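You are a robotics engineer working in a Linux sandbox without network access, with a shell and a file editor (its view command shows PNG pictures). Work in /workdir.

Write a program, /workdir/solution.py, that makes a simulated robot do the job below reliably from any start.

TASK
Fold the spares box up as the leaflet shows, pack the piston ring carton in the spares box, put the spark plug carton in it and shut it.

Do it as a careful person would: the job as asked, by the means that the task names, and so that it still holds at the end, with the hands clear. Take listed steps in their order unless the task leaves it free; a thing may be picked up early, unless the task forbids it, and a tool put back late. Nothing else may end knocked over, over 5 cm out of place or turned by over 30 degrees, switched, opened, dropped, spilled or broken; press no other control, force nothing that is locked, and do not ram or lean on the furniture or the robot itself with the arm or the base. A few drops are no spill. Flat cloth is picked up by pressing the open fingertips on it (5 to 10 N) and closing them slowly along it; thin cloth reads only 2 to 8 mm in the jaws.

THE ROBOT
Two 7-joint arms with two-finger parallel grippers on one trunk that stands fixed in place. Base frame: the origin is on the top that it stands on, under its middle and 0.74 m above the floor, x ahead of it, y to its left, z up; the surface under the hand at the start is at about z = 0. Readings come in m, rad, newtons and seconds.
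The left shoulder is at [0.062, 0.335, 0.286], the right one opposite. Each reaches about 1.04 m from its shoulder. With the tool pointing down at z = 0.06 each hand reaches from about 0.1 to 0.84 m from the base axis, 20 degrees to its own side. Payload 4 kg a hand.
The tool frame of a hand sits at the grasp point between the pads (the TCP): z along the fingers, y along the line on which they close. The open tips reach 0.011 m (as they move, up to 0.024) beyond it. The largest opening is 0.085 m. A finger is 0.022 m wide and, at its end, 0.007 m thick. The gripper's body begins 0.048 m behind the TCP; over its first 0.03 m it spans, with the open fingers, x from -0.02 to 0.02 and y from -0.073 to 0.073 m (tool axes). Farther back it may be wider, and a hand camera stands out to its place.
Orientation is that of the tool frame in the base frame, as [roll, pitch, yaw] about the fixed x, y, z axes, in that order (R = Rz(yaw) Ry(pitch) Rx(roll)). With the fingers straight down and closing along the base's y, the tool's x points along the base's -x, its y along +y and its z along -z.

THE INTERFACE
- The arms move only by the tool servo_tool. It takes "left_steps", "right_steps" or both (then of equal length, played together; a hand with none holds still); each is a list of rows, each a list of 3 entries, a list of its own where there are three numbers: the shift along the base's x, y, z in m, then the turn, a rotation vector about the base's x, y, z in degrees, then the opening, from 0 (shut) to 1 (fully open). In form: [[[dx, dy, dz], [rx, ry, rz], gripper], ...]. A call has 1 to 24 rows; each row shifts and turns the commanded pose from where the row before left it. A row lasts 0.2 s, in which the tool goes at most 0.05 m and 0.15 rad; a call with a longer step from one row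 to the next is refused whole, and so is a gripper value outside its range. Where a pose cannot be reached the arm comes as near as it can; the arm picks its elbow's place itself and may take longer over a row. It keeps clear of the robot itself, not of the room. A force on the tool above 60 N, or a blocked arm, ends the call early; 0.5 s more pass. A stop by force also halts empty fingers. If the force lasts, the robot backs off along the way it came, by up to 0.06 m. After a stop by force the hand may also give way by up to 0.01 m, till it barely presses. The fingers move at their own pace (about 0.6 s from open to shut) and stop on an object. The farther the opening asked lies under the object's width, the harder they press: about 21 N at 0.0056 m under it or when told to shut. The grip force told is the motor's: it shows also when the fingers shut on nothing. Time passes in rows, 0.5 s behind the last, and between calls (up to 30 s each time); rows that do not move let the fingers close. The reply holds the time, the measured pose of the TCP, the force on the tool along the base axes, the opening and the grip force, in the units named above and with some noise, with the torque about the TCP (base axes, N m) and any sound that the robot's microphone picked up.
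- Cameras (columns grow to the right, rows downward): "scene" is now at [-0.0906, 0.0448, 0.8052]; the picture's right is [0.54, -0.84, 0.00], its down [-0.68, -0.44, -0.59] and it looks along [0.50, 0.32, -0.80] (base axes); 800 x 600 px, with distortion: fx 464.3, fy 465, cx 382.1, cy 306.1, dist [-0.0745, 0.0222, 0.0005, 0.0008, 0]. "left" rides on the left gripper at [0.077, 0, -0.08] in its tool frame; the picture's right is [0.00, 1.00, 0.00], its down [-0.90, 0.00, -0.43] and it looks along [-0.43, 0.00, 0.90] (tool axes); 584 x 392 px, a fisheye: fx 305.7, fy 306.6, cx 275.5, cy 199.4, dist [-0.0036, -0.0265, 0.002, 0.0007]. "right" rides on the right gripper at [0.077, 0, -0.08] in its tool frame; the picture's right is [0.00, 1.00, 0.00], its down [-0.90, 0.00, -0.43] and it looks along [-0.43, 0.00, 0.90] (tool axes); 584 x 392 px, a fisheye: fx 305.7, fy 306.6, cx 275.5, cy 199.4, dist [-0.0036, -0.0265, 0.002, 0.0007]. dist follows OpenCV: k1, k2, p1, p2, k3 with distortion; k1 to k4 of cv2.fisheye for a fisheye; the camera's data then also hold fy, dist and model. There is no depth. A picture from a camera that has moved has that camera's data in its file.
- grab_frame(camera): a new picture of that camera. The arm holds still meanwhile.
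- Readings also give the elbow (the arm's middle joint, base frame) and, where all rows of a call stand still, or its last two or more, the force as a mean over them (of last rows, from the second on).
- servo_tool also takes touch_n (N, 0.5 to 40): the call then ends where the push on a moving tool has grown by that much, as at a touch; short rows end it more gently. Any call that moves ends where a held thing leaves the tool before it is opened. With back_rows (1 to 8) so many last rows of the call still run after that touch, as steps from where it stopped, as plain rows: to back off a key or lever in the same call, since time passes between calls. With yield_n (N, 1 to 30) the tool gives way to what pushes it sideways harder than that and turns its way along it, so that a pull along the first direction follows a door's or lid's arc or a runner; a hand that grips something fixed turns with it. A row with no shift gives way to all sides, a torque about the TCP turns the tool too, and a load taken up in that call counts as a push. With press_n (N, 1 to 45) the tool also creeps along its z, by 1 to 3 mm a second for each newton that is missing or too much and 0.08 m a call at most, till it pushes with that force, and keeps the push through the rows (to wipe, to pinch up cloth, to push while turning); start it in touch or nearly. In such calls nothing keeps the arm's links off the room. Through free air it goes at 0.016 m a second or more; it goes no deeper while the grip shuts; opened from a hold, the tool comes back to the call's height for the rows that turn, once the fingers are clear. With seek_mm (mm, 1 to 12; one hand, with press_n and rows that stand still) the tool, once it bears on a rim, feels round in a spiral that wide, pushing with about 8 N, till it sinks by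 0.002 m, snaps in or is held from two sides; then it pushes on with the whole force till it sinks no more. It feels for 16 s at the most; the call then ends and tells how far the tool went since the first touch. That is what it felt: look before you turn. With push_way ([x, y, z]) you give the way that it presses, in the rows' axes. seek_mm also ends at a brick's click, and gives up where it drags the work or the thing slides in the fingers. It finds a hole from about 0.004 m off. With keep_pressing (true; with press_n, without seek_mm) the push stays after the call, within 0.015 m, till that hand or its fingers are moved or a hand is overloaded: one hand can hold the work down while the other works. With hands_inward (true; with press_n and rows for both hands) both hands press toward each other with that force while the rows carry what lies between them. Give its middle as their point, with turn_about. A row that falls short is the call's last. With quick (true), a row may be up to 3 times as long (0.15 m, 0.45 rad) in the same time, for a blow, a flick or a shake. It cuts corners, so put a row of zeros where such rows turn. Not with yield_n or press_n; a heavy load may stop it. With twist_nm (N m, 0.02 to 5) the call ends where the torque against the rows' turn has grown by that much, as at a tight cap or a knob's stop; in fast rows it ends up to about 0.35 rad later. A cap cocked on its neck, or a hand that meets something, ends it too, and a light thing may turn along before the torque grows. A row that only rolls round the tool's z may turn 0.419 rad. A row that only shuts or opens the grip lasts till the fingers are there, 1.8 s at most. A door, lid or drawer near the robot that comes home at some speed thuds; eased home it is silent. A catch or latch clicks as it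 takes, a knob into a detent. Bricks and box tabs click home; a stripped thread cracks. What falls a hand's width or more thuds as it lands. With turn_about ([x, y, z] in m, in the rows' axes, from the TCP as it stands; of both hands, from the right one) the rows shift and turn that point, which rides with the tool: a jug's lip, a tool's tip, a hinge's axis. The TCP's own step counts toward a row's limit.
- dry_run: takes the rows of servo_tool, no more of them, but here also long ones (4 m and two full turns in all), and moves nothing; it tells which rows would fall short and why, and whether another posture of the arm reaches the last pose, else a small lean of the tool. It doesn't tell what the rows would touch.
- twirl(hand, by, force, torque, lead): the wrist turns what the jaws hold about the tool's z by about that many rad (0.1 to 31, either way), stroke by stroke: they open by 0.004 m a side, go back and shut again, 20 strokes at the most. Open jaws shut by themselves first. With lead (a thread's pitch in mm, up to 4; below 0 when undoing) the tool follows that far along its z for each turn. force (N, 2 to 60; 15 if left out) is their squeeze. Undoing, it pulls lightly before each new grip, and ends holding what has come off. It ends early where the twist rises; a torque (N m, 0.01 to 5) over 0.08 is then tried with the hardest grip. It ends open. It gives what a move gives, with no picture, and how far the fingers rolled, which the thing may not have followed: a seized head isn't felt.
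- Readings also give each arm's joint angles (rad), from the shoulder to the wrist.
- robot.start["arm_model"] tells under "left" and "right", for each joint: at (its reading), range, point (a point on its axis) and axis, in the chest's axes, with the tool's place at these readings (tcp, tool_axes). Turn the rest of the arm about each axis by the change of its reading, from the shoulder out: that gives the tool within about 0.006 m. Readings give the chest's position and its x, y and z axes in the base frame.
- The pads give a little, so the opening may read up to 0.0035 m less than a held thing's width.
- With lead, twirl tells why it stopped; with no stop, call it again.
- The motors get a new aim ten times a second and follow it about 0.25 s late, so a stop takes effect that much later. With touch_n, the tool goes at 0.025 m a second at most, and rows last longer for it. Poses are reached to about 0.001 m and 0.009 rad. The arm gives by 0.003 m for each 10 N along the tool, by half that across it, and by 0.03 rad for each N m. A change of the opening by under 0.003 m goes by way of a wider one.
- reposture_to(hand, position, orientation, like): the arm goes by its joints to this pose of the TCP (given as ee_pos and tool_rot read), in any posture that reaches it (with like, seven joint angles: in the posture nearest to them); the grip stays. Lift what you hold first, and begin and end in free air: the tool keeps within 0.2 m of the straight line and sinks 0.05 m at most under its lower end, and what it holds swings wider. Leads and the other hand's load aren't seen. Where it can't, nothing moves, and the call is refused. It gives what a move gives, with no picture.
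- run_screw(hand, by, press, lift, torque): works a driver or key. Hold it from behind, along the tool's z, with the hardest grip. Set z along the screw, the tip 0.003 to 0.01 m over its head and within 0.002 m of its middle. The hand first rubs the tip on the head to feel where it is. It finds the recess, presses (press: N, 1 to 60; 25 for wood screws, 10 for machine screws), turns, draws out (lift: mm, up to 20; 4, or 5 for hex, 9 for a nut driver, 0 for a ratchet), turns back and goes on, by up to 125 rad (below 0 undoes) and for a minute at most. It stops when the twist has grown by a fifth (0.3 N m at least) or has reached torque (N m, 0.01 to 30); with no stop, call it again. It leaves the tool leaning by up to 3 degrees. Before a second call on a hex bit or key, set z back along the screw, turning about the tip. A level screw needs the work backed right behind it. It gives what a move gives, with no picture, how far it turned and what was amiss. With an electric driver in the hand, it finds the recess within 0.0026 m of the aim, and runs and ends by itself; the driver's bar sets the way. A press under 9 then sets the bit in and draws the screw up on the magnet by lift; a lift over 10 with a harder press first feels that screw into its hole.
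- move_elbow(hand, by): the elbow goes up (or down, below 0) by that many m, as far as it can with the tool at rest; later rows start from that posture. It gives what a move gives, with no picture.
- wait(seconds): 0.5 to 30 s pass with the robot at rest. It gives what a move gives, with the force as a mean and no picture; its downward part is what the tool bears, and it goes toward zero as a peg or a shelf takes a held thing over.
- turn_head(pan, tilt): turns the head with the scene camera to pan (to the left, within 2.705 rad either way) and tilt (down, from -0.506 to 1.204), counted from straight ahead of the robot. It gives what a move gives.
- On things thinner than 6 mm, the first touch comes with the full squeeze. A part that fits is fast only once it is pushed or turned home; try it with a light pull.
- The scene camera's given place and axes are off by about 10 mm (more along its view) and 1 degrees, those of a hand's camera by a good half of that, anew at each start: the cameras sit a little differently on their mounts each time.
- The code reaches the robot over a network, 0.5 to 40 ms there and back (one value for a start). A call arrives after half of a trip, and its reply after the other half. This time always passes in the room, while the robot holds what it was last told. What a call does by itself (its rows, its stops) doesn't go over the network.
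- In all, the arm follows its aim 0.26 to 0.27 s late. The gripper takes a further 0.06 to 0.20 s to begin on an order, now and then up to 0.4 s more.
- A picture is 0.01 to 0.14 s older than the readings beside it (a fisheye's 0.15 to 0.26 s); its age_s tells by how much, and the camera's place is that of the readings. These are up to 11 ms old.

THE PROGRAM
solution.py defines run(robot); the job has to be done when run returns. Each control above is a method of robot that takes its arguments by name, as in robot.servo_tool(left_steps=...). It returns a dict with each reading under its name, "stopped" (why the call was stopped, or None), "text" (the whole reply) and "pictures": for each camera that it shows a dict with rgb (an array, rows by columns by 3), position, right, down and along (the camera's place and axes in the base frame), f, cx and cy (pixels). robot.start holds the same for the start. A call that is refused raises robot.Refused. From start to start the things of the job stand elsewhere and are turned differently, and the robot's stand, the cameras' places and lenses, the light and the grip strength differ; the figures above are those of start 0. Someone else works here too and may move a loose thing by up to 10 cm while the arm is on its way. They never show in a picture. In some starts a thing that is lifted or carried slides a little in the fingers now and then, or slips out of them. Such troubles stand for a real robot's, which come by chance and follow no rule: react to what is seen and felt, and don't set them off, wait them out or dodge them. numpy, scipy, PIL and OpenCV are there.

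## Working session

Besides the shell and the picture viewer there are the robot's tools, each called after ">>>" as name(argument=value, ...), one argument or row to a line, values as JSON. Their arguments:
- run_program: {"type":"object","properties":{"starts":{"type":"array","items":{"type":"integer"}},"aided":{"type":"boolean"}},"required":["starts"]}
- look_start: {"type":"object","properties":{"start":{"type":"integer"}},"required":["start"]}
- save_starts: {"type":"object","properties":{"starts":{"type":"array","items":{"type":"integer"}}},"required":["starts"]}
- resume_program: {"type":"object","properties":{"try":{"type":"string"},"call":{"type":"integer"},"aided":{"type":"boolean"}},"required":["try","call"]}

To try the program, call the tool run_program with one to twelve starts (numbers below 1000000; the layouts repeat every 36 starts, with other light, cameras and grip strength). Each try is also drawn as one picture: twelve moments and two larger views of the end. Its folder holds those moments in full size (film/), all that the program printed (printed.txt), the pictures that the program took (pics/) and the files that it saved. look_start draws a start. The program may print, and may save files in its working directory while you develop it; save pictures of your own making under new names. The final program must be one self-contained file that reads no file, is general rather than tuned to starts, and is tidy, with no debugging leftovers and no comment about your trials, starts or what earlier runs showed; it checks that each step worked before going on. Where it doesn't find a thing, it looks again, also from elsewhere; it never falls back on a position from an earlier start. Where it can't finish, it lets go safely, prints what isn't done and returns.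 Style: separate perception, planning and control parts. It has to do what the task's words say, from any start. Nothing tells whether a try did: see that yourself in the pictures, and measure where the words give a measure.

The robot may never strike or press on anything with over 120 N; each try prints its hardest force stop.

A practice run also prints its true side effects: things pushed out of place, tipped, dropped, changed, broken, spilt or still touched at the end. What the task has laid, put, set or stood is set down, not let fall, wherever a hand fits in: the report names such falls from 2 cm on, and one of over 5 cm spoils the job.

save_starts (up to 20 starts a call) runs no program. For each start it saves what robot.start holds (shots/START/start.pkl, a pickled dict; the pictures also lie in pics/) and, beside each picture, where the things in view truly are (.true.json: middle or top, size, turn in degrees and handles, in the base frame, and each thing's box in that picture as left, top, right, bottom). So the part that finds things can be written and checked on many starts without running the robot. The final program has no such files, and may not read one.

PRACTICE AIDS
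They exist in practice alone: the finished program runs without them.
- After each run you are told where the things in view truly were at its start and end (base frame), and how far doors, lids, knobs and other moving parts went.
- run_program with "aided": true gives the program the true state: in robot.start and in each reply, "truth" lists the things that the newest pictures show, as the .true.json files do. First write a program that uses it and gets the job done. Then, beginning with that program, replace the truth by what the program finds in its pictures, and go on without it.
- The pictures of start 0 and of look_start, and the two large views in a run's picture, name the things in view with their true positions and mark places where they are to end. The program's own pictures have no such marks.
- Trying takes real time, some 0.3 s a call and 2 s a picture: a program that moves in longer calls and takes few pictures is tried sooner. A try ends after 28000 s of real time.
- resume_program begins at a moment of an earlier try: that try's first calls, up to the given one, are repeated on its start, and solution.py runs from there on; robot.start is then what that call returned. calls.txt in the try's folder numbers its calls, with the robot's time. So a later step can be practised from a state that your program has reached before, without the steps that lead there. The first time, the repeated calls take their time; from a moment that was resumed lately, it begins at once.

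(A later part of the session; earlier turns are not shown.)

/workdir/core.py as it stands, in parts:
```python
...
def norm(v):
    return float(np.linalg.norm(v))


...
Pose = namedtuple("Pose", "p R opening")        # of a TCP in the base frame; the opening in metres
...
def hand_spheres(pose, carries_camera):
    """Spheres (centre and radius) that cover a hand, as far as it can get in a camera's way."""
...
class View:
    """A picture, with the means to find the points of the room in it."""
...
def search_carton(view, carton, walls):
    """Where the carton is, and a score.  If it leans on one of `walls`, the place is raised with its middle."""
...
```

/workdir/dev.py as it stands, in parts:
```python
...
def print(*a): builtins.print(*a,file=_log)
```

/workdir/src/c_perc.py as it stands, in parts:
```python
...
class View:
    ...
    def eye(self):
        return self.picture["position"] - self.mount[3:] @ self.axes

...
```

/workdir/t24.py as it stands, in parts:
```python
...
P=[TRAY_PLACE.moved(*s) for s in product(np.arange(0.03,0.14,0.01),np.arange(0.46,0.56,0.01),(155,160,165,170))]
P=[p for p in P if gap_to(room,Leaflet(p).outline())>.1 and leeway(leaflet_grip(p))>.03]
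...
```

View /tmp/m1120.png

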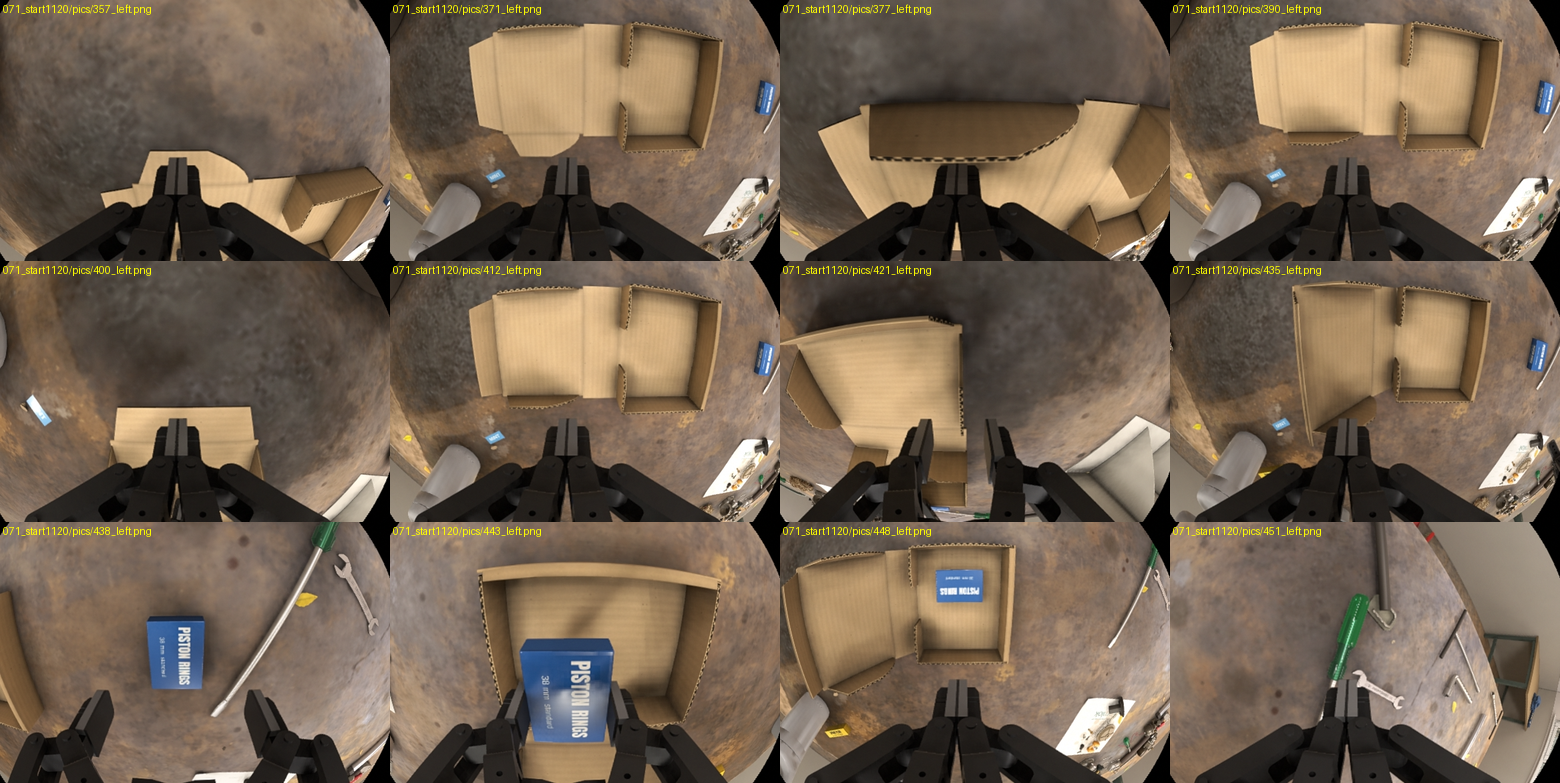

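```bash
cd /workdir; cat src/c_perc.py
```

```text
# ================================================================================ perception: views

Edges = namedtuple("Edges", "panel spot outward cut")

MOUNT_DOUBT = vec(0.012, 0.012, 0.012, 0.006, 0.006, 0.010)     # of a camera's given turn and place
ALL_TURNS = range(-180, 180, 3)
BLANK_SEEN, CARTON_SEEN = 0.035, 0.07           # chance likenesses score less
LEAFLET_SEEN, LEAFLET_MATCHED = 0.62, 0.08
SURE, PLAUSIBLE = 0.55, 0.35                    # shares of a panel's edges that a picture bears out
LEANING_DOUBT = 1.1                             # how much better a leaning carton has to fit than a flat one


def sample_edges():
    """Evenly spaced spots on the panels' outlines, and whether the card is cut or creased there."""
    rows = []
    for index, panel in enumerate(PANELS.values()):
        for a, b in zip(panel.outline, np.roll(panel.outline, -1, axis=0)):
            count = int(norm(b - a) / 0.01 + 0.3)
            outward = vec(b[1] - a[1], a[0] - b[0], 0) / norm(b - a)
            for k in range(count):
                spot = vec(*a + (b - a) * (k + 0.5) / count, CARD / 2)
                beyond = tuple((spot + 0.0005 * outward)[:2])
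                joined = any(cv2.pointPolygonTest(other.outline.astype(np.float32), beyond, False) > 0
                             for other in PANELS.values())
                rows.append((index, spot, outward, not joined))
    return Edges(*map(np.array, zip(*rows)))


def half_planes(outline):
    corners = hull(outline)
    normals = unit(np.roll(corners, -1, axis=0) - corners)[:, ::-1] * (1, -1)
    return normals, dot(normals, corners)


EDGES = sample_edges()
PANEL_BOUNDS = [half_planes(panel.outline) for panel in PANELS.values()]


def card_tint(rgb):
    return rgb[..., 1] - 0.85 * rgb[..., 2]


class View:
    """A picture, with the means to find the points of the room in it."""

    def __init__(self, picture, mount, spheres):
        self.picture = picture
        self.rgb = cv2.GaussianBlur(picture["rgb"].astype(np.float32), (0, 0), 0.7)
        self.axes = np.array([picture[name] for name in ("right", "down", "along")], float)
        self.mount = mount
        self.spheres = spheres

    @property
    def eye(self):
        return self.picture["position"] - self.mount[3:] @ self.axes

    @property
    def middle(self):
        """The point of the table at which the camera looks."""
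        return self.eye - self.axes[2] * self.eye[2] / self.axes[2, 2]

    def pixels(self, points):
        lens, k = self.picture, self.picture["dist"]
        seen = (points - self.eye) @ self.axes.T
        x, y, z = np.moveaxis(seen + np.cross(self.mount[:3], seen), -1, 0)
        if lens["model"] == "fisheye":
            radius = np.hypot(x, y) + 1e-9
            t = np.minimum(np.arctan2(radius, z), 1.4)
            scale = t * np.polyval([*k[::-1], 1], t * t) / radius
            x, y = x * scale, y * scale
        else:
            a, b = np.clip([x, y] / np.maximum(z, 1e-3), -1.5, 1.5)
            r2 = a * a + b * b
            scale = 1 + r2 * (k[0] + r2 * (k[1] + r2 * k[4])) + 2 * (k[2] * b + k[3] * a)
            x, y = a * scale + k[3] * r2, b * scale + k[2] * r2
        return np.stack([lens["f"] * x + lens["cx"], lens["fy"] * y + lens["cy"]], axis=-1)

    def shows(self, points):
        """Whether these points lie within the picture and behind no hand."""
        pixels, rays = self.pixels(points), points - self.eye
        length = np.linalg.norm(rays, axis=-1)
        shown = ((pixels > 3) & (pixels < vec(*self.rgb.shape[1::-1]) - 4)).all(axis=-1)
        shown &= rays @ self.axes[2] > 0.55 * length
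        for *centre, radius in self.spheres:
            along = np.clip(rays @ (centre - self.eye) / length, 0, length)
            shown &= norm(centre - self.eye) ** 2 - along ** 2 > radius ** 2
        return shown

    def plan(self, middle, reach, cell, height):
        """The picture redrawn from straight above, and where that drawing is to be trusted."""
        steps = np.arange(-round(reach / cell), round(reach / cell) + 1) * cell
        x, y = np.meshgrid(middle[0] + steps, middle[1] + steps)
        points = np.dstack([x, y, np.full_like(x, height)])
        blur = cell * self.picture["f"] / self.eye[2] / 3
        rgb = cv2.remap(cv2.GaussianBlur(self.rgb, (0, 0), blur), self.pixels(points).astype(np.float32),
                        None, cv2.INTER_LINEAR)
        return rgb, self.shows(points)


# ======================================================================= perception: finding things

def stand_out(image, known, cells):
    """How much each known cell differs from its surroundings."""
    weight = known.astype(np.float32)
    around = cv2.GaussianBlur(image * weight, (0, 0), cells) / (cv2.GaussianBlur(weight, (0, 0), cells) + 1e-6)
    return (image - around) * weight


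def best_match(view, contrast, middle, cell, height, shapes, rim, reach=np.inf):
    """Slide each of `shapes` (a place with its polygons) over a plan; give the best score and its place."""
    best = -np.inf, None
    within = np.uint8(np.hypot(*np.indices(contrast.shape) - len(contrast) // 2) * cell < reach)
    for place, polygons in shapes:
        shadows = [(view.eye + (p - view.eye) * ((view.eye[2] - height) / np.maximum(view.eye[2] - p[:, 2:], 0.1))
                    - place.origin)[:, :2] / cell for p in polygons]
        half = min(int(np.abs(np.vstack(shadows)).max() + 2.5 * rim / cell), len(contrast) // 2)
        mask = np.zeros((2 * half + 1,) * 2, np.float32)
        for shadow in shadows:
            cv2.fillPoly(mask, [np.round((shadow + half) * 16).astype(np.int32)], 1, shift=4)
        stencil = cv2.GaussianBlur(mask, (0, 0), 0.8) - cv2.GaussianBlur(mask, (0, 0), rim / cell)
        scores = cv2.filter2D(contrast, -1, stencil / np.abs(stencil).sum(), borderType=cv2.BORDER_CONSTANT)
        _, score, _, spot = cv2.minMaxLoc(scores, within)
        if score > best[0]:
            best = score, Frame(middle[:2] + (vec(*spot) - len(contrast) // 2) * cell, place.yaw)
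    return best


def search_box(view, box, reach, turns):
    """The place, within `reach` of where `box` is thought to be, at which its outline fits best."""
    cell, middle = 0.004, box.frame.origin
    rgb, known = view.plan(middle, reach + 0.3, cell, CARD)
    contrast = np.clip(stand_out(np.log(np.maximum(card_tint(rgb), 0) + 15), known, 3), -0.2, 0.2)
    turned_boxes = [box.changed(box.frame.moved(turn=turn)) for turn in turns]
    score, place = best_match(view, contrast, middle, cell, CARD,
                              [(b.frame, b.polygons()) for b in turned_boxes], 0.012)
    return box.changed(place), score


def whiteness(rgb):
    return np.log(rgb.min(axis=2) + 30)


def search_leaflet(view):
    """The leaflet, facing the camera, as its white board's edges fit best; and a score."""
    def white_at(points):
        return cv2.remap(white, np.float32(view.pixels(points)), None, cv2.INTER_LINEAR,
                         borderMode=cv2.BORDER_REPLICATE)

    def best_shift(leaflet):
        board = leaflet.polygons()[-1]
        sides = np.roll(board, -1, axis=0) - board
        rims = np.vstack([board + share * sides for share in np.linspace(0.1, 0.9, 10)]) + shifts[:, None]
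        inward = margin * np.tile(unit(np.roll(sides, -1, axis=0)), (10, 1))
        steps = np.clip((white_at(rims + inward) - white_at(rims - inward)) / 0.3, -1, 1)
        scores = (steps * view.shows(rims)).mean(axis=1)
        return Frame(leaflet.frame.origin + shifts[scores.argmax()], leaflet.frame.yaw), scores.max()

    white, place = whiteness(view.rgb), Frame(view.middle, azimuth_of(view.axes[2]))
    for cell, count, margin, turns in ((0.02, 20, 0.016, range(-90, 91, 6)), (0.004, 6, 0.008, range(-6, 7))):
        shifts = cell * np.array([(*shift, 0) for shift in product(range(-count, count + 1), repeat=2)])
        place, score = max((best_shift(Leaflet(place.moved(turn=turn))) for turn in turns), key=lambda fit: fit[1])
    return Leaflet(place), score


def match_leaflet(view, place):
    """The leaflet, seen from above near `place`, as its white silhouette fits best; and a score."""
    for reach, turns in ((0.06, range(-18, 19, 6)), (0.03, range(-10, 11, 2)), (0.02, range(-3, 4))):
        rgb, known = view.plan(place.origin, 0.55, 0.005, 0)
        contrast = np.clip(stand_out(whiteness(rgb), known, 6), -0.3, 0.3)
        leaflets = [Leaflet(place.moved(turn=turn)) for turn in turns]
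        score, place = best_match(view, contrast, place.origin, 0.005, 0,
                                  [(leaflet.frame, leaflet.polygons()) for leaflet in leaflets], 0.02, reach)
    return Leaflet(place), score


def carton_corners(carton, place, tilt):
    """The corners of a carton that rests on the table with one end raised by `tilt`."""
    corners = np.array([*product((-0.5, 0.5), repeat=3)]) * carton.size @ rot_y(tilt)
    return place.world(corners - UP * corners[:, 2].min())


def match_carton(view, carton, place, tilt, reach, cell, turns):
    """The place, within `reach` of `place`, at which the carton's colour best fills its silhouette."""
    def silhouette(place):
        corners = carton_corners(carton, place, tilt)
        return place, [corners[cv2.convexHull(view.pixels(corners).astype(np.float32), returnPoints=False)[:, 0]]]

    height = carton_corners(carton, place, tilt)[:, 2].mean() + 0.2 * carton.size[2]
    rgb, known = view.plan(place.origin, reach, cell, height)
    colour = np.clip(rgb @ np.float32(carton.tint) / (rgb.mean(axis=2) + 60), 0, 0.6)
    return best_match(view, stand_out(colour, known, 0.02 / cell) / 0.6, place.origin, cell, height,
                      [silhouette(place.moved(turn=turn)) for turn in turns], 0.008)


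def search_carton(view, carton, walls):
    """Where the carton is, and a score.  If it leans on one of `walls`, the place is raised with its middle."""
    def refine(tilt):
        _, place = match_carton(view, carton, rough, tilt, 0.09, 0.002, range(0, 360 if tilt else 180, 6))
        score, place = match_carton(view, carton, place, tilt, 0.08, 0.0012, range(-6, 7, 2))
        place.origin[2] = carton_corners(carton, place, tilt)[:, 2].mean() - carton.size[2] / 2
        return place, score / (LEANING_DOUBT if tilt else 1)

    _, rough = match_carton(view, carton, Frame(view.middle, 90), 0, 0.4, 0.003, np.arange(-90, 90, 7.5))
    by_a_wall = any(gap_between(carton_outline(carton, rough), wall) < 0.012 for wall in walls)
    return max(map(refine, (0, 35, 55, 75) if by_a_wall else (0,)), key=lambda found: found[1])


def clutter_in(views, middle, margin=0.0):
    """A function that gives, for an outline near `middle`, how much fine detail each of its cells shows.

    The views may be out of register by up to `margin`.
    """
    cell, reach, maps = 0.002, 0.36, []
    for view in views:
        rgb, known = view.plan(middle, reach, cell, 0)
        shades = np.log(rgb + 30)
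        detail = np.abs(cv2.GaussianBlur(shades, (0, 0), 1) - cv2.GaussianBlur(shades, (0, 0), 4)).max(axis=2)
        maps.append(np.where(known, cv2.dilate(detail * known, np.ones((2 * round(margin / cell) + 1,) * 2)), 1))
    detail = np.min(maps, axis=0)

    def clutter(outline):
        mask = np.zeros(detail.shape, np.uint8)
        cv2.fillConvexPoly(mask, np.round((outline[:, :2] - middle[:2] + reach) / cell).astype(np.int32), 1)
        return detail[mask > 0]

    return clutter


# ==================================================================== perception: measuring the box

class Outline:
    """The edges of a box that a view ought to show.

    Most show as a fall from the card's colour to the table's, or to the dark of a cut face.  On
    raised panels the cuts across the flutes show as a rippled band instead, and a face that lies
    in the shade shows as a rise in brightness.
    """

    def __init__(self, view, box):
        self.view = view
        R, t = self._placements(box)
        turns, shifts = R[EDGES.panel], t[EDGES.panel]
        faces, outward = turns[:, :, 2], np.einsum("nij,nj->ni", turns, EDGES.outward)
        rays = np.einsum("nij,nj->ni", turns, EDGES.spot) + shifts - view.eye
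        pixel = np.linalg.norm(rays, axis=1) / view.picture["f"]
        cut_width = EDGES.cut * -dot(unit(rays), outward) * CARD / pixel
        rippled = (cut_width > 1.8) & (np.abs(EDGES.outward[:, 1]) > 0.8) & (np.abs(faces[:, 2]) < 0.7)
        to_face = -np.sign(dot(faces, rays)) * ~rippled
        spots = EDGES.spot + CARD / 2 * np.where(EDGES.cut[:, None], to_face[:, None] * UP, EDGES.outward)
        points = np.einsum("nij,nj->ni", turns, spots) + shifts

        rays, along = points - view.eye, np.cross(faces, outward)
        across = unit(np.cross(rays, along))
        across *= (np.sign(dot(across, outward)) * pixel)[:, None]
        inside, owner = self._first_hits(R, t, rays - 2.5 * across)
        outside, _ = self._first_hits(R, t, rays + 3 * across)
        slack = 0.003 / np.linalg.norm(rays, axis=1)
        falls = np.isfinite(inside) & (np.isinf(outside) | (cut_width > 1.3) & (outside > 1 + slack))
        keep = (np.where(rippled, outside > 1 - slack, falls) & ((owner == EDGES.panel) | (inside > 1 - slack))
                & view.shows(points + 3 * across) & view.shows(points - 3 * across))

        self.panel, self.spots, self.rippled, points = EDGES.panel[keep], spots[keep], rippled[keep], points[keep]
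        self.raised = points[:, 2] > 0.012
        self.pixels = view.pixels(points)
        self.stride = view.pixels(points + 0.0012 * along[keep]) - self.pixels
        self.normals = unit(self.stride[:, ::-1] * (1, -1))
        self.normals *= np.sign(dot(self.normals, view.pixels(points + across[keep]) - self.pixels))[:, None]

    @staticmethod
    def _placements(box):
        return map(np.array, zip(*box.placements().values()))

    def _first_hits(self, R, t, rays):
        """At what multiple of its length each ray first meets the card, and on which panel."""
        depths = np.full((len(PANELS), len(rays)), np.inf)
        for index, (normals, limits) in enumerate(PANEL_BOUNDS):
            eye, ways = (self.view.eye - t[index]) @ R[index], rays @ R[index]
            depth = (np.clip(eye[2], 0, CARD) - eye[2]) / (ways[:, 2] + 1e-12)
            hit = (depth > 0) & ((eye[:2] + depth[:, None] * ways[:, :2]) @ normals.T < limits + 0.0004).all(axis=1)
            depths[index, hit] = depth[hit]
        return depths.min(axis=0), depths.argmin(axis=0)

    def find(self, reach):
        """How many pixels off each spot its edge lies, and how clear it is (0 to 1)."""
        if not len(self.pixels):
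            return np.zeros(0), np.zeros(0)
        offsets = np.arange(-reach - 2, reach + 2.1, 0.5)
        middle = self.pixels[:, None] + offsets[:, None] * self.normals[:, None]
        lines = np.array([cv2.remap(self.view.rgb, (middle + k * self.stride[:, None]).astype(np.float32),
                                    None, cv2.INTER_LINEAR) for k in range(-4, 5)])
        tint, brightness, green = card_tint(lines).mean(axis=0), lines[..., 1].mean(axis=0), lines[:, :, 2:-2, 1]
        rise = 0.2 * self.raised[:, None] * (brightness[:, 4:] - brightness[:, :-4])
        ripple = np.abs(green[:-4] - 2 * green[2:-2] + green[4:]).mean(axis=0)
        signal = np.where(self.rippled[:, None], ripple, np.maximum(tint[:, :-4] - tint[:, 4:], rise))
        full = np.where(self.rippled[:, None], 0.25 * green.mean(axis=0) + 2, 0.2 * tint[:, :-4] + 2)
        before, top, after = signal[:, :-2], signal[:, 1:-1], signal[:, 2:]
        clear = np.clip(top / np.maximum(full[:, 1:-1], 2), 0, 1) * ((top >= before) & (top > after))
        offsets = offsets[3:-3] + np.clip(0.25 * (before - after) / np.minimum(before - 2 * top + after, -1e-6), -1, 1)
        best = np.arange(len(top)), (clear * np.abs(top) ** 0.5 * np.exp(-0.5 * (offsets / reach) ** 2)).argmax(axis=1)
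        return offsets[best], clear[best]

    def drift(self, box):
        """How far the spots move across their edges when the box, or the view's mount, is changed."""
        R, t = self._placements(box)
        points = np.einsum("nij,nj->ni", R[self.panel], self.spots) + t[self.panel]
        return dot(self.view.pixels(points) - self.pixels, self.normals)

    def backing(self, reach=1.5):
        """For each spot, from 0 to 1, how well the picture bears it out."""
        offsets, clear = self.find(reach)
        return clear * (np.abs(offsets) <= reach)


def fit_box(views, box, loose=(), calibrate=False, reaches=(10, 6, 3, 2)):
    """Adjust the box's place and folds, and on request the camera's mount, to the edges in view."""
    names = [name for name in PANELS if name in loose or abs(box.angles[name]) > 3]
    doubt = np.r_[0.01, 0.01, 3, [12 if name in loose else 3 for name in names], MOUNT_DOUBT[:6 * calibrate]]
    start, given, change = box, views[0].mount, np.zeros(len(doubt))

    def apply(change):
        amounts = change * doubt
        for view in views if calibrate else ():
            view.mount = given + amounts[-6:]
        return start.changed(start.frame.moved(*amounts[:3]),
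                             {name: start.angles[name] + by for name, by in zip(names, amounts[3:])})

    def drift(outlines, change):
        changed = apply(change)
        return np.concatenate([outline.drift(changed) for outline in outlines])

    for reach in reaches:
        outlines = [Outline(view, box) for view in views]
        offsets, clear = map(np.concatenate, zip(*(outline.find(reach) for outline in outlines)))
        slopes = np.column_stack([drift(outlines, change + 0.01 * way) / 0.01 for way in np.eye(len(doubt))])
        step = np.zeros(len(doubt))
        for spread in np.geomspace(reach, max(0.6, reach / 6), 8):
            weighted = slopes.T * clear / (1 + ((offsets - slopes @ step) / spread) ** 2) ** 2
            step = np.linalg.solve(weighted @ slopes + np.eye(len(doubt)), weighted @ offsets - change)
        change += step
        box = apply(change)
    return box


def agreement(views, box, panels=PANELS):
    """The share of these panels' edges, and of those that hang on them, that the views bear out."""
    wanted = set(panels)
    for name, panel in PANELS.items():
        if panel.parent in wanted:
            wanted.add(name)
    indices = [index for index, name in enumerate(PANELS) if name in wanted]
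    outlines = [Outline(view, box) for view in views]
    backing = np.concatenate([outline.backing()[np.isin(outline.panel, indices)] for outline in outlines])
    return backing.sum() / (len(backing) + 1)


def support(views, box, reach=1.5):
    """A score that grows with each edge that the views bear out, and falls with each that they do not."""
    return sum((Outline(view, box).backing(reach) - 0.45).sum() for view in views)


def search_folds(views, box, panels):
    """Try the panels at all angles, two at a time; give the few boxes that the views bear out best."""
    for names in dict.fromkeys((tuple(panels[:2]), tuple(panels[-2:]))):
        trials = [box.changed(angles=zip(names, angles)) for angles in product(range(-10, 106, 5), repeat=len(names))]
        trials = sorted([*filter(Box.can_rest, trials)] or trials, key=lambda trial: -support(views, trial, 3))
        box = trials[0]
    return trials[:4]


def recognise(views, guesses, panels):
    """The box as the views show it, with `panels` at whatever angles they stand; None if in doubt."""
    def certainty(box):
        return min([agreement(views, box) - 0.1, *(agreement(views, box, [name]) for name in leading_panels(panels))])

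    def best_of(known, starts):
        boxes = known + [fit_box(views, start, panels) for start in starts]
        return max(boxes, key=lambda box: support(views, box) + 1.5 * (box in known))

    best = best_of([], guesses)
    best = best_of([best], search_folds(views, best, panels))
    if certainty(best) < SURE:
        best = best_of([best], [search_box(views[-1], guess, 0.12, range(-60, 61, 3))[0] for guess in guesses])
        best = best_of([best], search_folds(views, guesses[-1].changed(best.frame), panels))
    return best if certainty(best) > PLAUSIBLE else None
```

```bash
cd /workdir; ls; ls runs/071_start1120/pics | grep png | tr '\n' ' '; cat runs/071_start1120/pics/451_left.json
```

```text
__pycache__
build.sh
cam.py
core.py
dev.py
dr.sh
drop_test.py
ed.py
exp_front.py
harness.py
kin.py
lay.py
lg.sh
lint.py
log.sh
m4.py
m5.py
mont.py
mounts.pkl
p4.py
pics
roll_test.py
runs
sab.py
shots
show.sh
sm.sh
solution.py
src
src_045
src_058
src_063
src_067
src_068
src_069
st.py
start0
stub.py
t1.py
t10.py
t11.py
t12.py
t13.py
t14.py
t15.py
t16.py
t17.py
t18.py
t19.py
t2.py
t20.py
t21.py
t22.py
t23.py
t24.py
t25.py
t26.py
t27.py
t28.py
t3.py
t30.py
t31.py
t4.py
t5.py
t6.py
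t7.py
t8.py
t9.py
truth.py
v
vt.py
x4.py
000_left.png 000_right.png 000_scene.png 001_scene.png 003_scene.png 010_left.png 014_left.png 017_left.png 022_left.png 027_left.png 046_left.png 050_left.png 053_left.png 056_left.png 059_left.png 061_left.png 064_left.png 066_left.png 069_left.png 071_left.png 083_left.png 092_left.png 104_left.png 112_left.png 123_left.png 132_left.png 143_left.png 154_left.png 164_left.png 172_left.png 180_left.png 188_left.png 198_left.png 213_left.png 215_left.png 224_left.png 231_left.png 245_left.png 252_left.png 270_left.png 278_left.png 297_left.png 303_left.png 339_left.png 341_left.png 348_left.png 357_left.png 371_left.png 377_left.png 390_left.png 400_left.png 412_left.png 421_left.png 435_left.png 438_left.png 443_left.png 448_left.png 451_left.png {"position": [0.8629, 0.1518, 0.2468], "right": [0.5475, -0.6514, 0.5251], "down": [-0.8026, -0.5866, 0.1091], "along": [0.237, -0.4812, -0.844], "f": 305.7, "cx": 275.5, "cy": 199.4, "fy": 306.6, "dist": [-0.0036, -0.0265, 0.002, 0.0007], "model": "fisheye", "age_s": 0.16}
```

```bash
cd /workdir; cat > t32.py <<'E'
import sys,glob,json,numpy as np
from PIL import Image
from multiprocessing import Pool
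import core as c
def load(f):
    p=json.load(open(f[:-4]+'.json')); p['rgb']=np.array(Image.open(f).convert('RGB'))
    for k in ('position','right','down','along'): p[k]=np.array(p[k])
    # hand pose from the camera's
    right,down,along=p['right'],p['down'],p['along']
    x=-0.90*down-0.43*along; z=-0.43*down+0.90*along
    x/=np.linalg.norm(x); z/=np.linalg.norm(z)
    R=np.column_stack([x,right,z]); pos=p['position']-R@np.array([0.077,0,-0.08])
    return c.View(p,np.zeros(6),c.hand_spheres(c.Pose(pos,R,0.0),True))
def one(f):
    v=load(f); out=f[-12:]
    for carton in c.CARTONS:
        pl,s=c.search_carton(v,carton,[])
        out+=f' | {carton.name[:6]} {s:.3f} {np.round(pl.origin[:2],3)} {pl.yaw:.0f}'+(' SEEN' if s>c.CARTON_SEEN else '')
    return out
if __name__=='__main__':
    fs=sorted(glob.glob(f'runs/{sys.argv[1]}/pics/*_left.png'))
    with Pool(8) as P:
        for o in P.map(one,fs): print(o)
E
nproc; grep -n "def hand_spheres" -A16 src/b_robot.py; grep -n "CARTONS =" -B3 -A5 src/b_model.py; time python3 t32.py 071_start1120
```

```text
2
75:def hand_spheres(pose, carries_camera):
76-    """Spheres (centre and radius) that cover a hand, as far as it can get in a camera's way."""
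77-    half = pose.opening / 2
78-    spheres = [(0, side * y, z, radius) for side in (1, -1) for y, z, radius in (
79-        (half + 0.003, 0.014, 0.015), (half + 0.006, -0.004, 0.018), (0.8 * half + 0.016, -0.025, 0.022),
80-        (0.5 * half + 0.036, -0.045, 0.022), (0.055, -0.065, 0.024), (0.015, -0.06, 0.034))]
81-    if not carries_camera:
82-        spheres += [(0.07, 0, -0.09, 0.04)] + [(0, 0, -z, 0.055) for z in np.arange(0.1, 0.34, 0.04)]
83-    spheres = np.array(spheres)
84-    return np.column_stack([pose.p + spheres[:, :3] @ pose.R.T, spheres[:, 3]])
85-
86-
87-def arm_spheres(hand, pose, elbow):
88-    """Spheres that cover an arm from the table to its wrist."""
89-    joints = [SHOULDERS[hand] * (1, 1, 0), SHOULDERS[hand], elbow, wrist_of(pose)]
90-    return np.insert(np.vstack([np.linspace(a, b, 8) for a, b in zip(joints, joints[1:])]), 3, 0.065, axis=1)
91-
45-
46-
47-PANELS = draw_blank()
48:CARTONS = (Carton("piston ring carton", (0.070, 0.050, 0.018), (-1, 0, 1), (-0.004, 0.024)),
49-           Carton("spark plug carton", (0.088, 0.024, 0.022), (0, 1, -1), (-0.004, -0.037)))
50-
51-
52-def leading_panels(names):
53-    """Those of the panels that do not hang on another one of them."""/workdir/core.py:489: RuntimeWarning: invalid value encountered in divide
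  scores = cv2.filter2D(contrast, -1, stencil / np.abs(stencil).sum(), borderType=cv2.BORDER_CONSTANT)
/workdir/core.py:489: RuntimeWarning: invalid value encountered in divide
  scores = cv2.filter2D(contrast, -1, stencil / np.abs(stencil).sum(), borderType=cv2.BORDER_CONSTANT)
/workdir/core.py:489: RuntimeWarning: invalid value encountered in divide
  scores = cv2.filter2D(contrast, -1, stencil / np.abs(stencil).sum(), borderType=cv2.BORDER_CONSTANT)
/workdir/core.py:489: RuntimeWarning: invalid value encountered in divide
  scores = cv2.filter2D(contrast, -1, stencil / np.abs(stencil).sum(), borderType=cv2.BORDER_CONSTANT)
multiprocessing.pool.RemoteTraceback: 
"""
Traceback (most recent call last):
  File "/workdir/t32.py", line 17, in one
    pl,s=c.search_carton(v,carton,[])
         ~~~~~~~~~~~~~~~^^^^^^^^^^^^^
  File "/workdir/core.py", line 573, in search_carton
    return max(map(refine, (0, 35, 55, 75) if by_a_wall else (0,)), key=lambda found: found[1])
  File "/workdir/core.py", line 568, in refine
    place.origin[2] = carton_corners(carton, place, tilt)[:, 2].mean() - carton.size[2] / 2
                      ~~~~~~~~~~~~~~^^^^^^^^^^^^^^^^^^^^^
  File "/workdir/core.py", line 547, in carton_corners
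    return place.world(corners - UP * corners[:, 2].min())
           ^^^^^^^^^^^
AttributeError: 'NoneType' object has no attribute 'world'
"""

The above exception was the direct cause of the following exception:

Traceback (most recent call last):
  File "/workdir/t32.py", line 23, in <module>
    for o in P.map(one,fs): print(o)
             ~~~~~^^^^^^^^
AttributeError: 'NoneType' object has no attribute 'world'

real	0m12.348s
user	0m23.404s
sys	0m0.590s
```

```bash
cd /workdir; python3 - <<'E'
s=open('t32.py').read()
s=s.replace("""        pl,s=c.search_carton(v,carton,[])
""","""        try: pl,s=c.search_carton(v,carton,[])
        except Exception as e:
            out+=' | CRASH'; continue
""").replace("Pool(8)","Pool(2)").replace("out=f[-12:]","out=f[-12:-9]+f' z{v.eye[2]:.2f}'")
open('t32.py','w').write(s)
E
time python3 t32.py 071_start1120 2>/dev/null
```

```text
000 z0.39 | piston 0.022 [ 0.592 -0.514] 266 | spark  0.063 [ 0.532 -0.348] 190
010 z0.44 | piston 0.197 [0.12  0.076] 130 SEEN | spark  0.051 [ 0.53  -0.332] 210
014 z0.37 | piston 0.000 [ 0.243 -0.081] -6 | spark  0.035 [0.852 0.462] 248
017 z0.38 | piston 0.000 [0.135 0.058] -6 | spark  0.035 [0.797 0.454] 337
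022 z0.37 | piston 0.000 [0.694 0.696] 162 | spark  0.014 [0.456 0.28 ] 169
027 z0.44 | piston 0.198 [0.12  0.075] 126 SEEN | spark  0.048 [ 0.53  -0.332] 26
046 z0.44 | piston 0.000 [ 0.412 -0.069] -6 | spark  0.034 [1.332 0.564] 170
050 z0.32 | piston 0.232 [0.117 0.075] 126 SEEN | spark  0.061 [ 0.523 -0.336] 204
053 z0.32 | piston 0.215 [0.12  0.073] 128 SEEN | spark  0.041 [ 0.048 -0.405] 32
056 z0.28 | piston 0.000 [-0.37  -0.637] -6 | spark  0.035 [ 0.098 -0.374] 45
059 z0.32 | piston 0.136 [0.131 0.081] 298 SEEN | spark  0.031 [0.819 0.451] 74
061 z0.32 | piston 0.000 [ 0.612 -0.17 ] 264 | spark  0.041 [0.834 0.519] 64
064 z0.31 | piston 0.154 [0.117 0.084] 133 SEEN | spark  0.206 [0.048 0.241] 156 SEEN
066 z0.32 | piston 0.136 [0.132 0.08 ] 296 SEEN | spark  0.029 [0.818 0.446] 76
069 z0.33 | piston 0.000 [ 0.624 -0.196] 330 | spark  0.041 [0.835 0.521] 62
071 z0.18 | piston 0.133 [0.12  0.083] 128 SEEN | spark  0.044 [-0.122  0.062] 184
083 z0.29 | piston 0.004 [-0.087  0.091] 182 | spark  0.150 [0.045 0.234] 336 SEEN
092 z0.29 | piston 0.003 [-0.075  0.081] 277 | spark  0.148 [0.045 0.234] 334 SEEN
104 z0.29 | piston 0.002 [-0.047  0.064] 115 | spark  0.152 [0.046 0.235] 154 SEEN
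112 z0.29 | piston 0.023 [0.206 0.312] 169 | spark  0.164 [0.046 0.236] 154 SEEN
123 z0.29 | piston 0.000 [-0.236 -0.706] -6 | spark  0.031 [ 0.365 -0.063] 84
132 z0.29 | piston 0.000 [-0.244 -0.617] -6 | spark  0.030 [ 0.332 -0.155] 73
143 z0.29 | piston 0.000 [-0.238 -0.594] -6 | spark  0.027 [ 0.333 -0.101] 244
154 z0.29 | piston 0.000 [-0.154 -0.54 ] -6 | spark  0.028 [ 0.411 -0.313] 124
164 z0.29 | piston 0.071 [0.713 0.035] 134 SEEN | spark  0.033 [0.451 0.249] 144
172 z0.29 | piston 0.087 [0.7   0.036] 226 SEEN | spark  0.031 [0.566 0.225] 139
180 z0.29 | piston 0.104 [0.726 0.027] 135 SEEN | spark  0.068 [0.973 0.051] 178
188 z0.29 | piston 0.106 [0.726 0.028] 135 SEEN | spark  0.062 [0.972 0.051] 176
198 z0.16 | piston 0.000 [-0.122 -0.271] -6 | spark  0.039 [0.513 0.31 ] 32
213 z0.29 | piston 0.040 [0.702 0.036] 222 | spark  0.040 [0.634 0.28 ] 122
215 z0.18 | piston 0.000 [-0.095 -0.333] -6 | spark  0.034 [0.533 0.275] 38
224 z0.29 | piston 0.147 [0.703 0.046] 41 SEEN | spark  0.045 [-0.047  0.478] 166
231 z0.09 | CRASH | spark  0.037 [0.508 0.328] 135
245 z0.29 | piston 0.169 [0.702 0.047] 221 SEEN | spark  0.040 [0.004 0.427] 258
252 z0.08 | CRASH | spark  0.033 [0.485 0.339] 135
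270 z0.29 | piston 0.167 [0.703 0.046] 41 SEEN | spark  0.038 [0.002 0.428] 252
278 z0.19 | piston 0.000 [-0.025 -0.199] -6 | spark  0.029 [0.491 0.35 ] 137
297 z0.29 | piston 0.176 [0.702 0.047] 221 SEEN | spark  0.040 [-0.047  0.477] 166
303 z0.08 | CRASH | spark  0.049 [0.516 0.389] 4
339 z0.29 | piston 0.166 [0.703 0.047] 221 SEEN | spark  0.042 [0.524 0.329] 135
341 z0.18 | piston 0.028 [0.19  0.284] 261 | spark  0.043 [0.522 0.335] 135
348 z0.29 | piston 0.191 [0.703 0.046] 41 SEEN | spark  0.119 [0.053 0.241] 160 SEEN
357 z0.16 | piston 0.000 [-0.098 -0.095] -6 | spark  0.038 [0.454 0.445] 306
371 z0.29 | piston 0.091 [0.717 0.016] 311 SEEN | spark  0.045 [-0.049  0.477] 170
377 z0.09 | CRASH | spark  0.046 [0.365 0.454] 150
390 z0.29 | piston 0.093 [0.717 0.017] 313 SEEN | spark  0.046 [-0.048  0.478] 170
400 z0.17 | piston 0.022 [0.189 0.361] 74 | spark  0.045 [0.32  0.442] 45
412 z0.29 | piston 0.097 [0.717 0.033] 227 SEEN | spark  0.045 [-0.049  0.477] 170
421 z0.14 | piston 0.000 [-0.129 -0.158] -6 | spark  0.045 [0.408 0.424] 135
435 z0.32 | piston 0.139 [0.704 0.047] 223 SEEN | spark  0.085 [0.06  0.264] 4 SEEN
438 z0.18 | piston 0.217 [0.704 0.036] 47 SEEN | spark  0.045 [ 0.847 -0.044] 118
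443 z0.18 | piston 0.157 [0.522 0.269] 47 SEEN | spark  0.053 [0.577 0.29 ] 311
448 z0.32 | piston 0.285 [0.525 0.248] 135 SEEN | spark  0.142 [0.051 0.241] 158 SEEN
451 z0.25 | piston 0.027 [0.959 0.064] 19 | spark  0.094 [0.955 0.042] 22 SEEN
real	0m13.145s
user	0m24.566s
sys	0m0.471s
```

```bash
cd /workdir; ls runs/068_start148 | head -20 | tr '\n' ' '; echo; for r in 066 067 068 069; do ls -d runs/${r}_* | wc -l; ls runs/${r}_*/v*pkl 2>/dev/null | wc -l; done; grep -n "pkl" -B6 -A3 harness.py | head -70; grep -n "Carton =" -B2 -A2 src/b_model.py; grep -n "tint" src/*.py | grep -v card_tint
```

```text
calls.txt film film.png log.txt pics printed.txt q.txt solution.py stages.pkl v001_scene.pkl v003_scene.pkl v007_left.pkl v009_left.pkl v011_left.pkl v015_left.pkl v019_left.pkl v033_left.pkl v036_left.pkl v038_left.pkl v041_left.pkl 
4
236
10
432
10
510
12
510
42-            if fr.f_code.co_filename.endswith('core.py'): st.append(fr.f_code.co_name)
43-            fr=fr.f_back
44-        st=[x for x in st[::-1] if x not in('do','<lambda>','run','move','<listcomp>','<genexpr>','attempt','fold','shoot','look')]
45-        tb=s.truth(); box=s.job.watch.box if s.job and s.job.watch.box else tb
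46-        o=f"{s.n} {r.get('time_s',0):.0f}s {'/'.join(st[-2:])}"
47-        if name=='grab_frame':
48:            s.pics+=1; f=f"v{s.n:03d}_{kw['camera']}.pkl"
49-            pickle.dump(dict(pic=r['pictures'][kw['camera']],hand=kw['camera'],stage=s.stage,stack=st,reading={k:v for k,v in r.items() if k!='pictures'},
50-                truth=tb and (tb.frame.origin,tb.frame.yaw,tb.angles),belief=box and (box.frame.origin,box.frame.yaw,box.angles),T=copy.deepcopy(s.T),mount=s.job.watch.mount,spheres=np.vstack([hand_spheres(s.job.arms.measured(h),h==kw['camera']) for h in SHOULDERS])),open(f,'wb')); o+=' '+f
51-        hands=[h for h in SHOULDERS if h+'_steps' in kw] or ([h for h in SHOULDERS if np.linalg.norm(r[h+'_force'])>2] if name=='wait' else [])
--
120-    def told(s,*a): init(s,*a); p.say('  SETBACK',*a)
121-    core.Setback.__init__=told
122-def go(robot,until=None,hook=None):
123-    p=Proxy(robot); job=p.job=core.Job(p); p.t0=time.time(); first=0; saved={}; spy(p)
124-    key=lambda r:np.r_[r['time_s']/100,r['left_ee_pos'],r['right_ee_pos'],r['left_joint angles'],r['right_joint angles']]
125-    if robot.start['time_s']>0:
126:        best=min(((np.abs(S['key']-key(robot.start)).max(),f,S) for f in glob.glob('/workdir/runs/*/stages.pkl') for S in pickle.load(open(f,'rb')).values()),key=lambda x:x[0])
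127-        S=best[2]; p.say('resumed',best[:2],S['next']); first=S['next']; p.n=S['n']; p.T={**S['T'],**p.T}
128-        job.arms.aim=S['aim']; job.arms.clicks=S['clicks']; job.watch.__dict__.update(S['watch']); job.leaflet_home=S.get('home')
129-    try:
--
131-            if i<first: continue
132-            p.stage=name
133-            if hook: hook(name,job,p)
134-            step(); summary(p)
135-            saved[i]=copy.deepcopy(dict(key=key(job.arms.reading),next=i+1,n=p.n,T=p.T,aim=job.arms.aim,clicks=job.arms.clicks,home=job.leaflet_home,
136-                watch={k:v for k,v in job.watch.__dict__.items() if k not in('arms','robot')}))
137:            pickle.dump(saved,open('stages.pkl','wb'))
138-            if name==until: break
139-    except Exception:
140-        p.say('FAILED',p.stage,traceback.format_exc()[-700:]); summary(p)
8-
9-Panel = namedtuple("Panel", "parent crease outward outline")
10:Carton = namedtuple("Carton", "name size tint berth")
11-
12-
src/b_model.py:10:Carton = namedtuple("Carton", "name size tint berth")
src/c_perc.py:190:    colour = np.clip(rgb @ np.float32(carton.tint) / (rgb.mean(axis=2) + 60), 0, 0.6)
src/c_perc.py:294:        signal = np.where(self.rippled[:, None], ripple, np.maximum(tint[:, :-4] - tint[:, 4:], rise))
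src/c_perc.py:295:        full = np.where(self.rippled[:, None], 0.25 * green.mean(axis=0) + 2, 0.2 * tint[:, :-4] + 2)
```

```bash
cd /workdir; cp -r src src_071; cp core.py core_071.py; cat ed.py; cat build.sh; python3 - <<'E'
import pickle
d=pickle.load(open('runs/068_start148/v041_left.pkl','rb'))
print(d['stack'],d['stage']); print({k:v for k,v in d['T'].items() if 'carton' in k})
E
sed -n 1,12p src/b_model.py; sed -n 44,52p src/b_model.py
```

```text
def sub(f,a,b):
    f='/workdir/'+f; s=open(f).read(); assert s.count(a)==1,(f,a,s.count(a)); open(f,'w').write(s.replace(a,b))
#!/bin/bash
cd /workdir; cat src/a_head.py src/b_model.py src/b_robot.py src/c_perc.py src/e_plan.py src/f_arms.py src/f_watch.py src/f_skills.py src/g_job.py > core.py; python3 -c "import core"
['find_blank', 'measure_blank'] finding the blank
{'piston ring carton': {'name': 'piston ring carton', 'centre': [0.118, 0.08, 0.009], 'size': [0.07, 0.05, 0.018], 'yaw': 126.0, 'tilt': 0, 'foot_top_z': [0.0, 0.018]}, 'spark plug carton': {'name': 'spark plug carton', 'centre': [0.044, 0.241, 0.011], 'size': [0.088, 0.024, 0.022], 'yaw': -25.0, 'tilt': 0, 'foot_top_z': [0.0, 0.022]}}
# ==================================================================== models: the things of the job

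CARD = 0.003                                    # thickness; the creases lie half-way up
FRONT, BACK, SIDE = 0.0715, -0.0716, 0.0865     # where the walls' creases lie
WALL, WALL_TOP, INNER_WALL, LID, FLAP, WING = 0.051, 0.0069, 0.0493, 0.1332, 0.0433, 0.0435
LID_SIDE, LID_END = 0.082, -0.299
RIM = 0.054                                     # height of the folded walls

Panel = namedtuple("Panel", "parent crease outward outline")
Carton = namedtuple("Carton", "name size tint berth")


    return panels


PANELS = draw_blank()
CARTONS = (Carton("piston ring carton", (0.070, 0.050, 0.018), (-1, 0, 1), (-0.004, 0.024)),
           Carton("spark plug carton", (0.088, 0.024, 0.022), (0, 1, -1), (-0.004, -0.037)))


def leading_panels(names):
```

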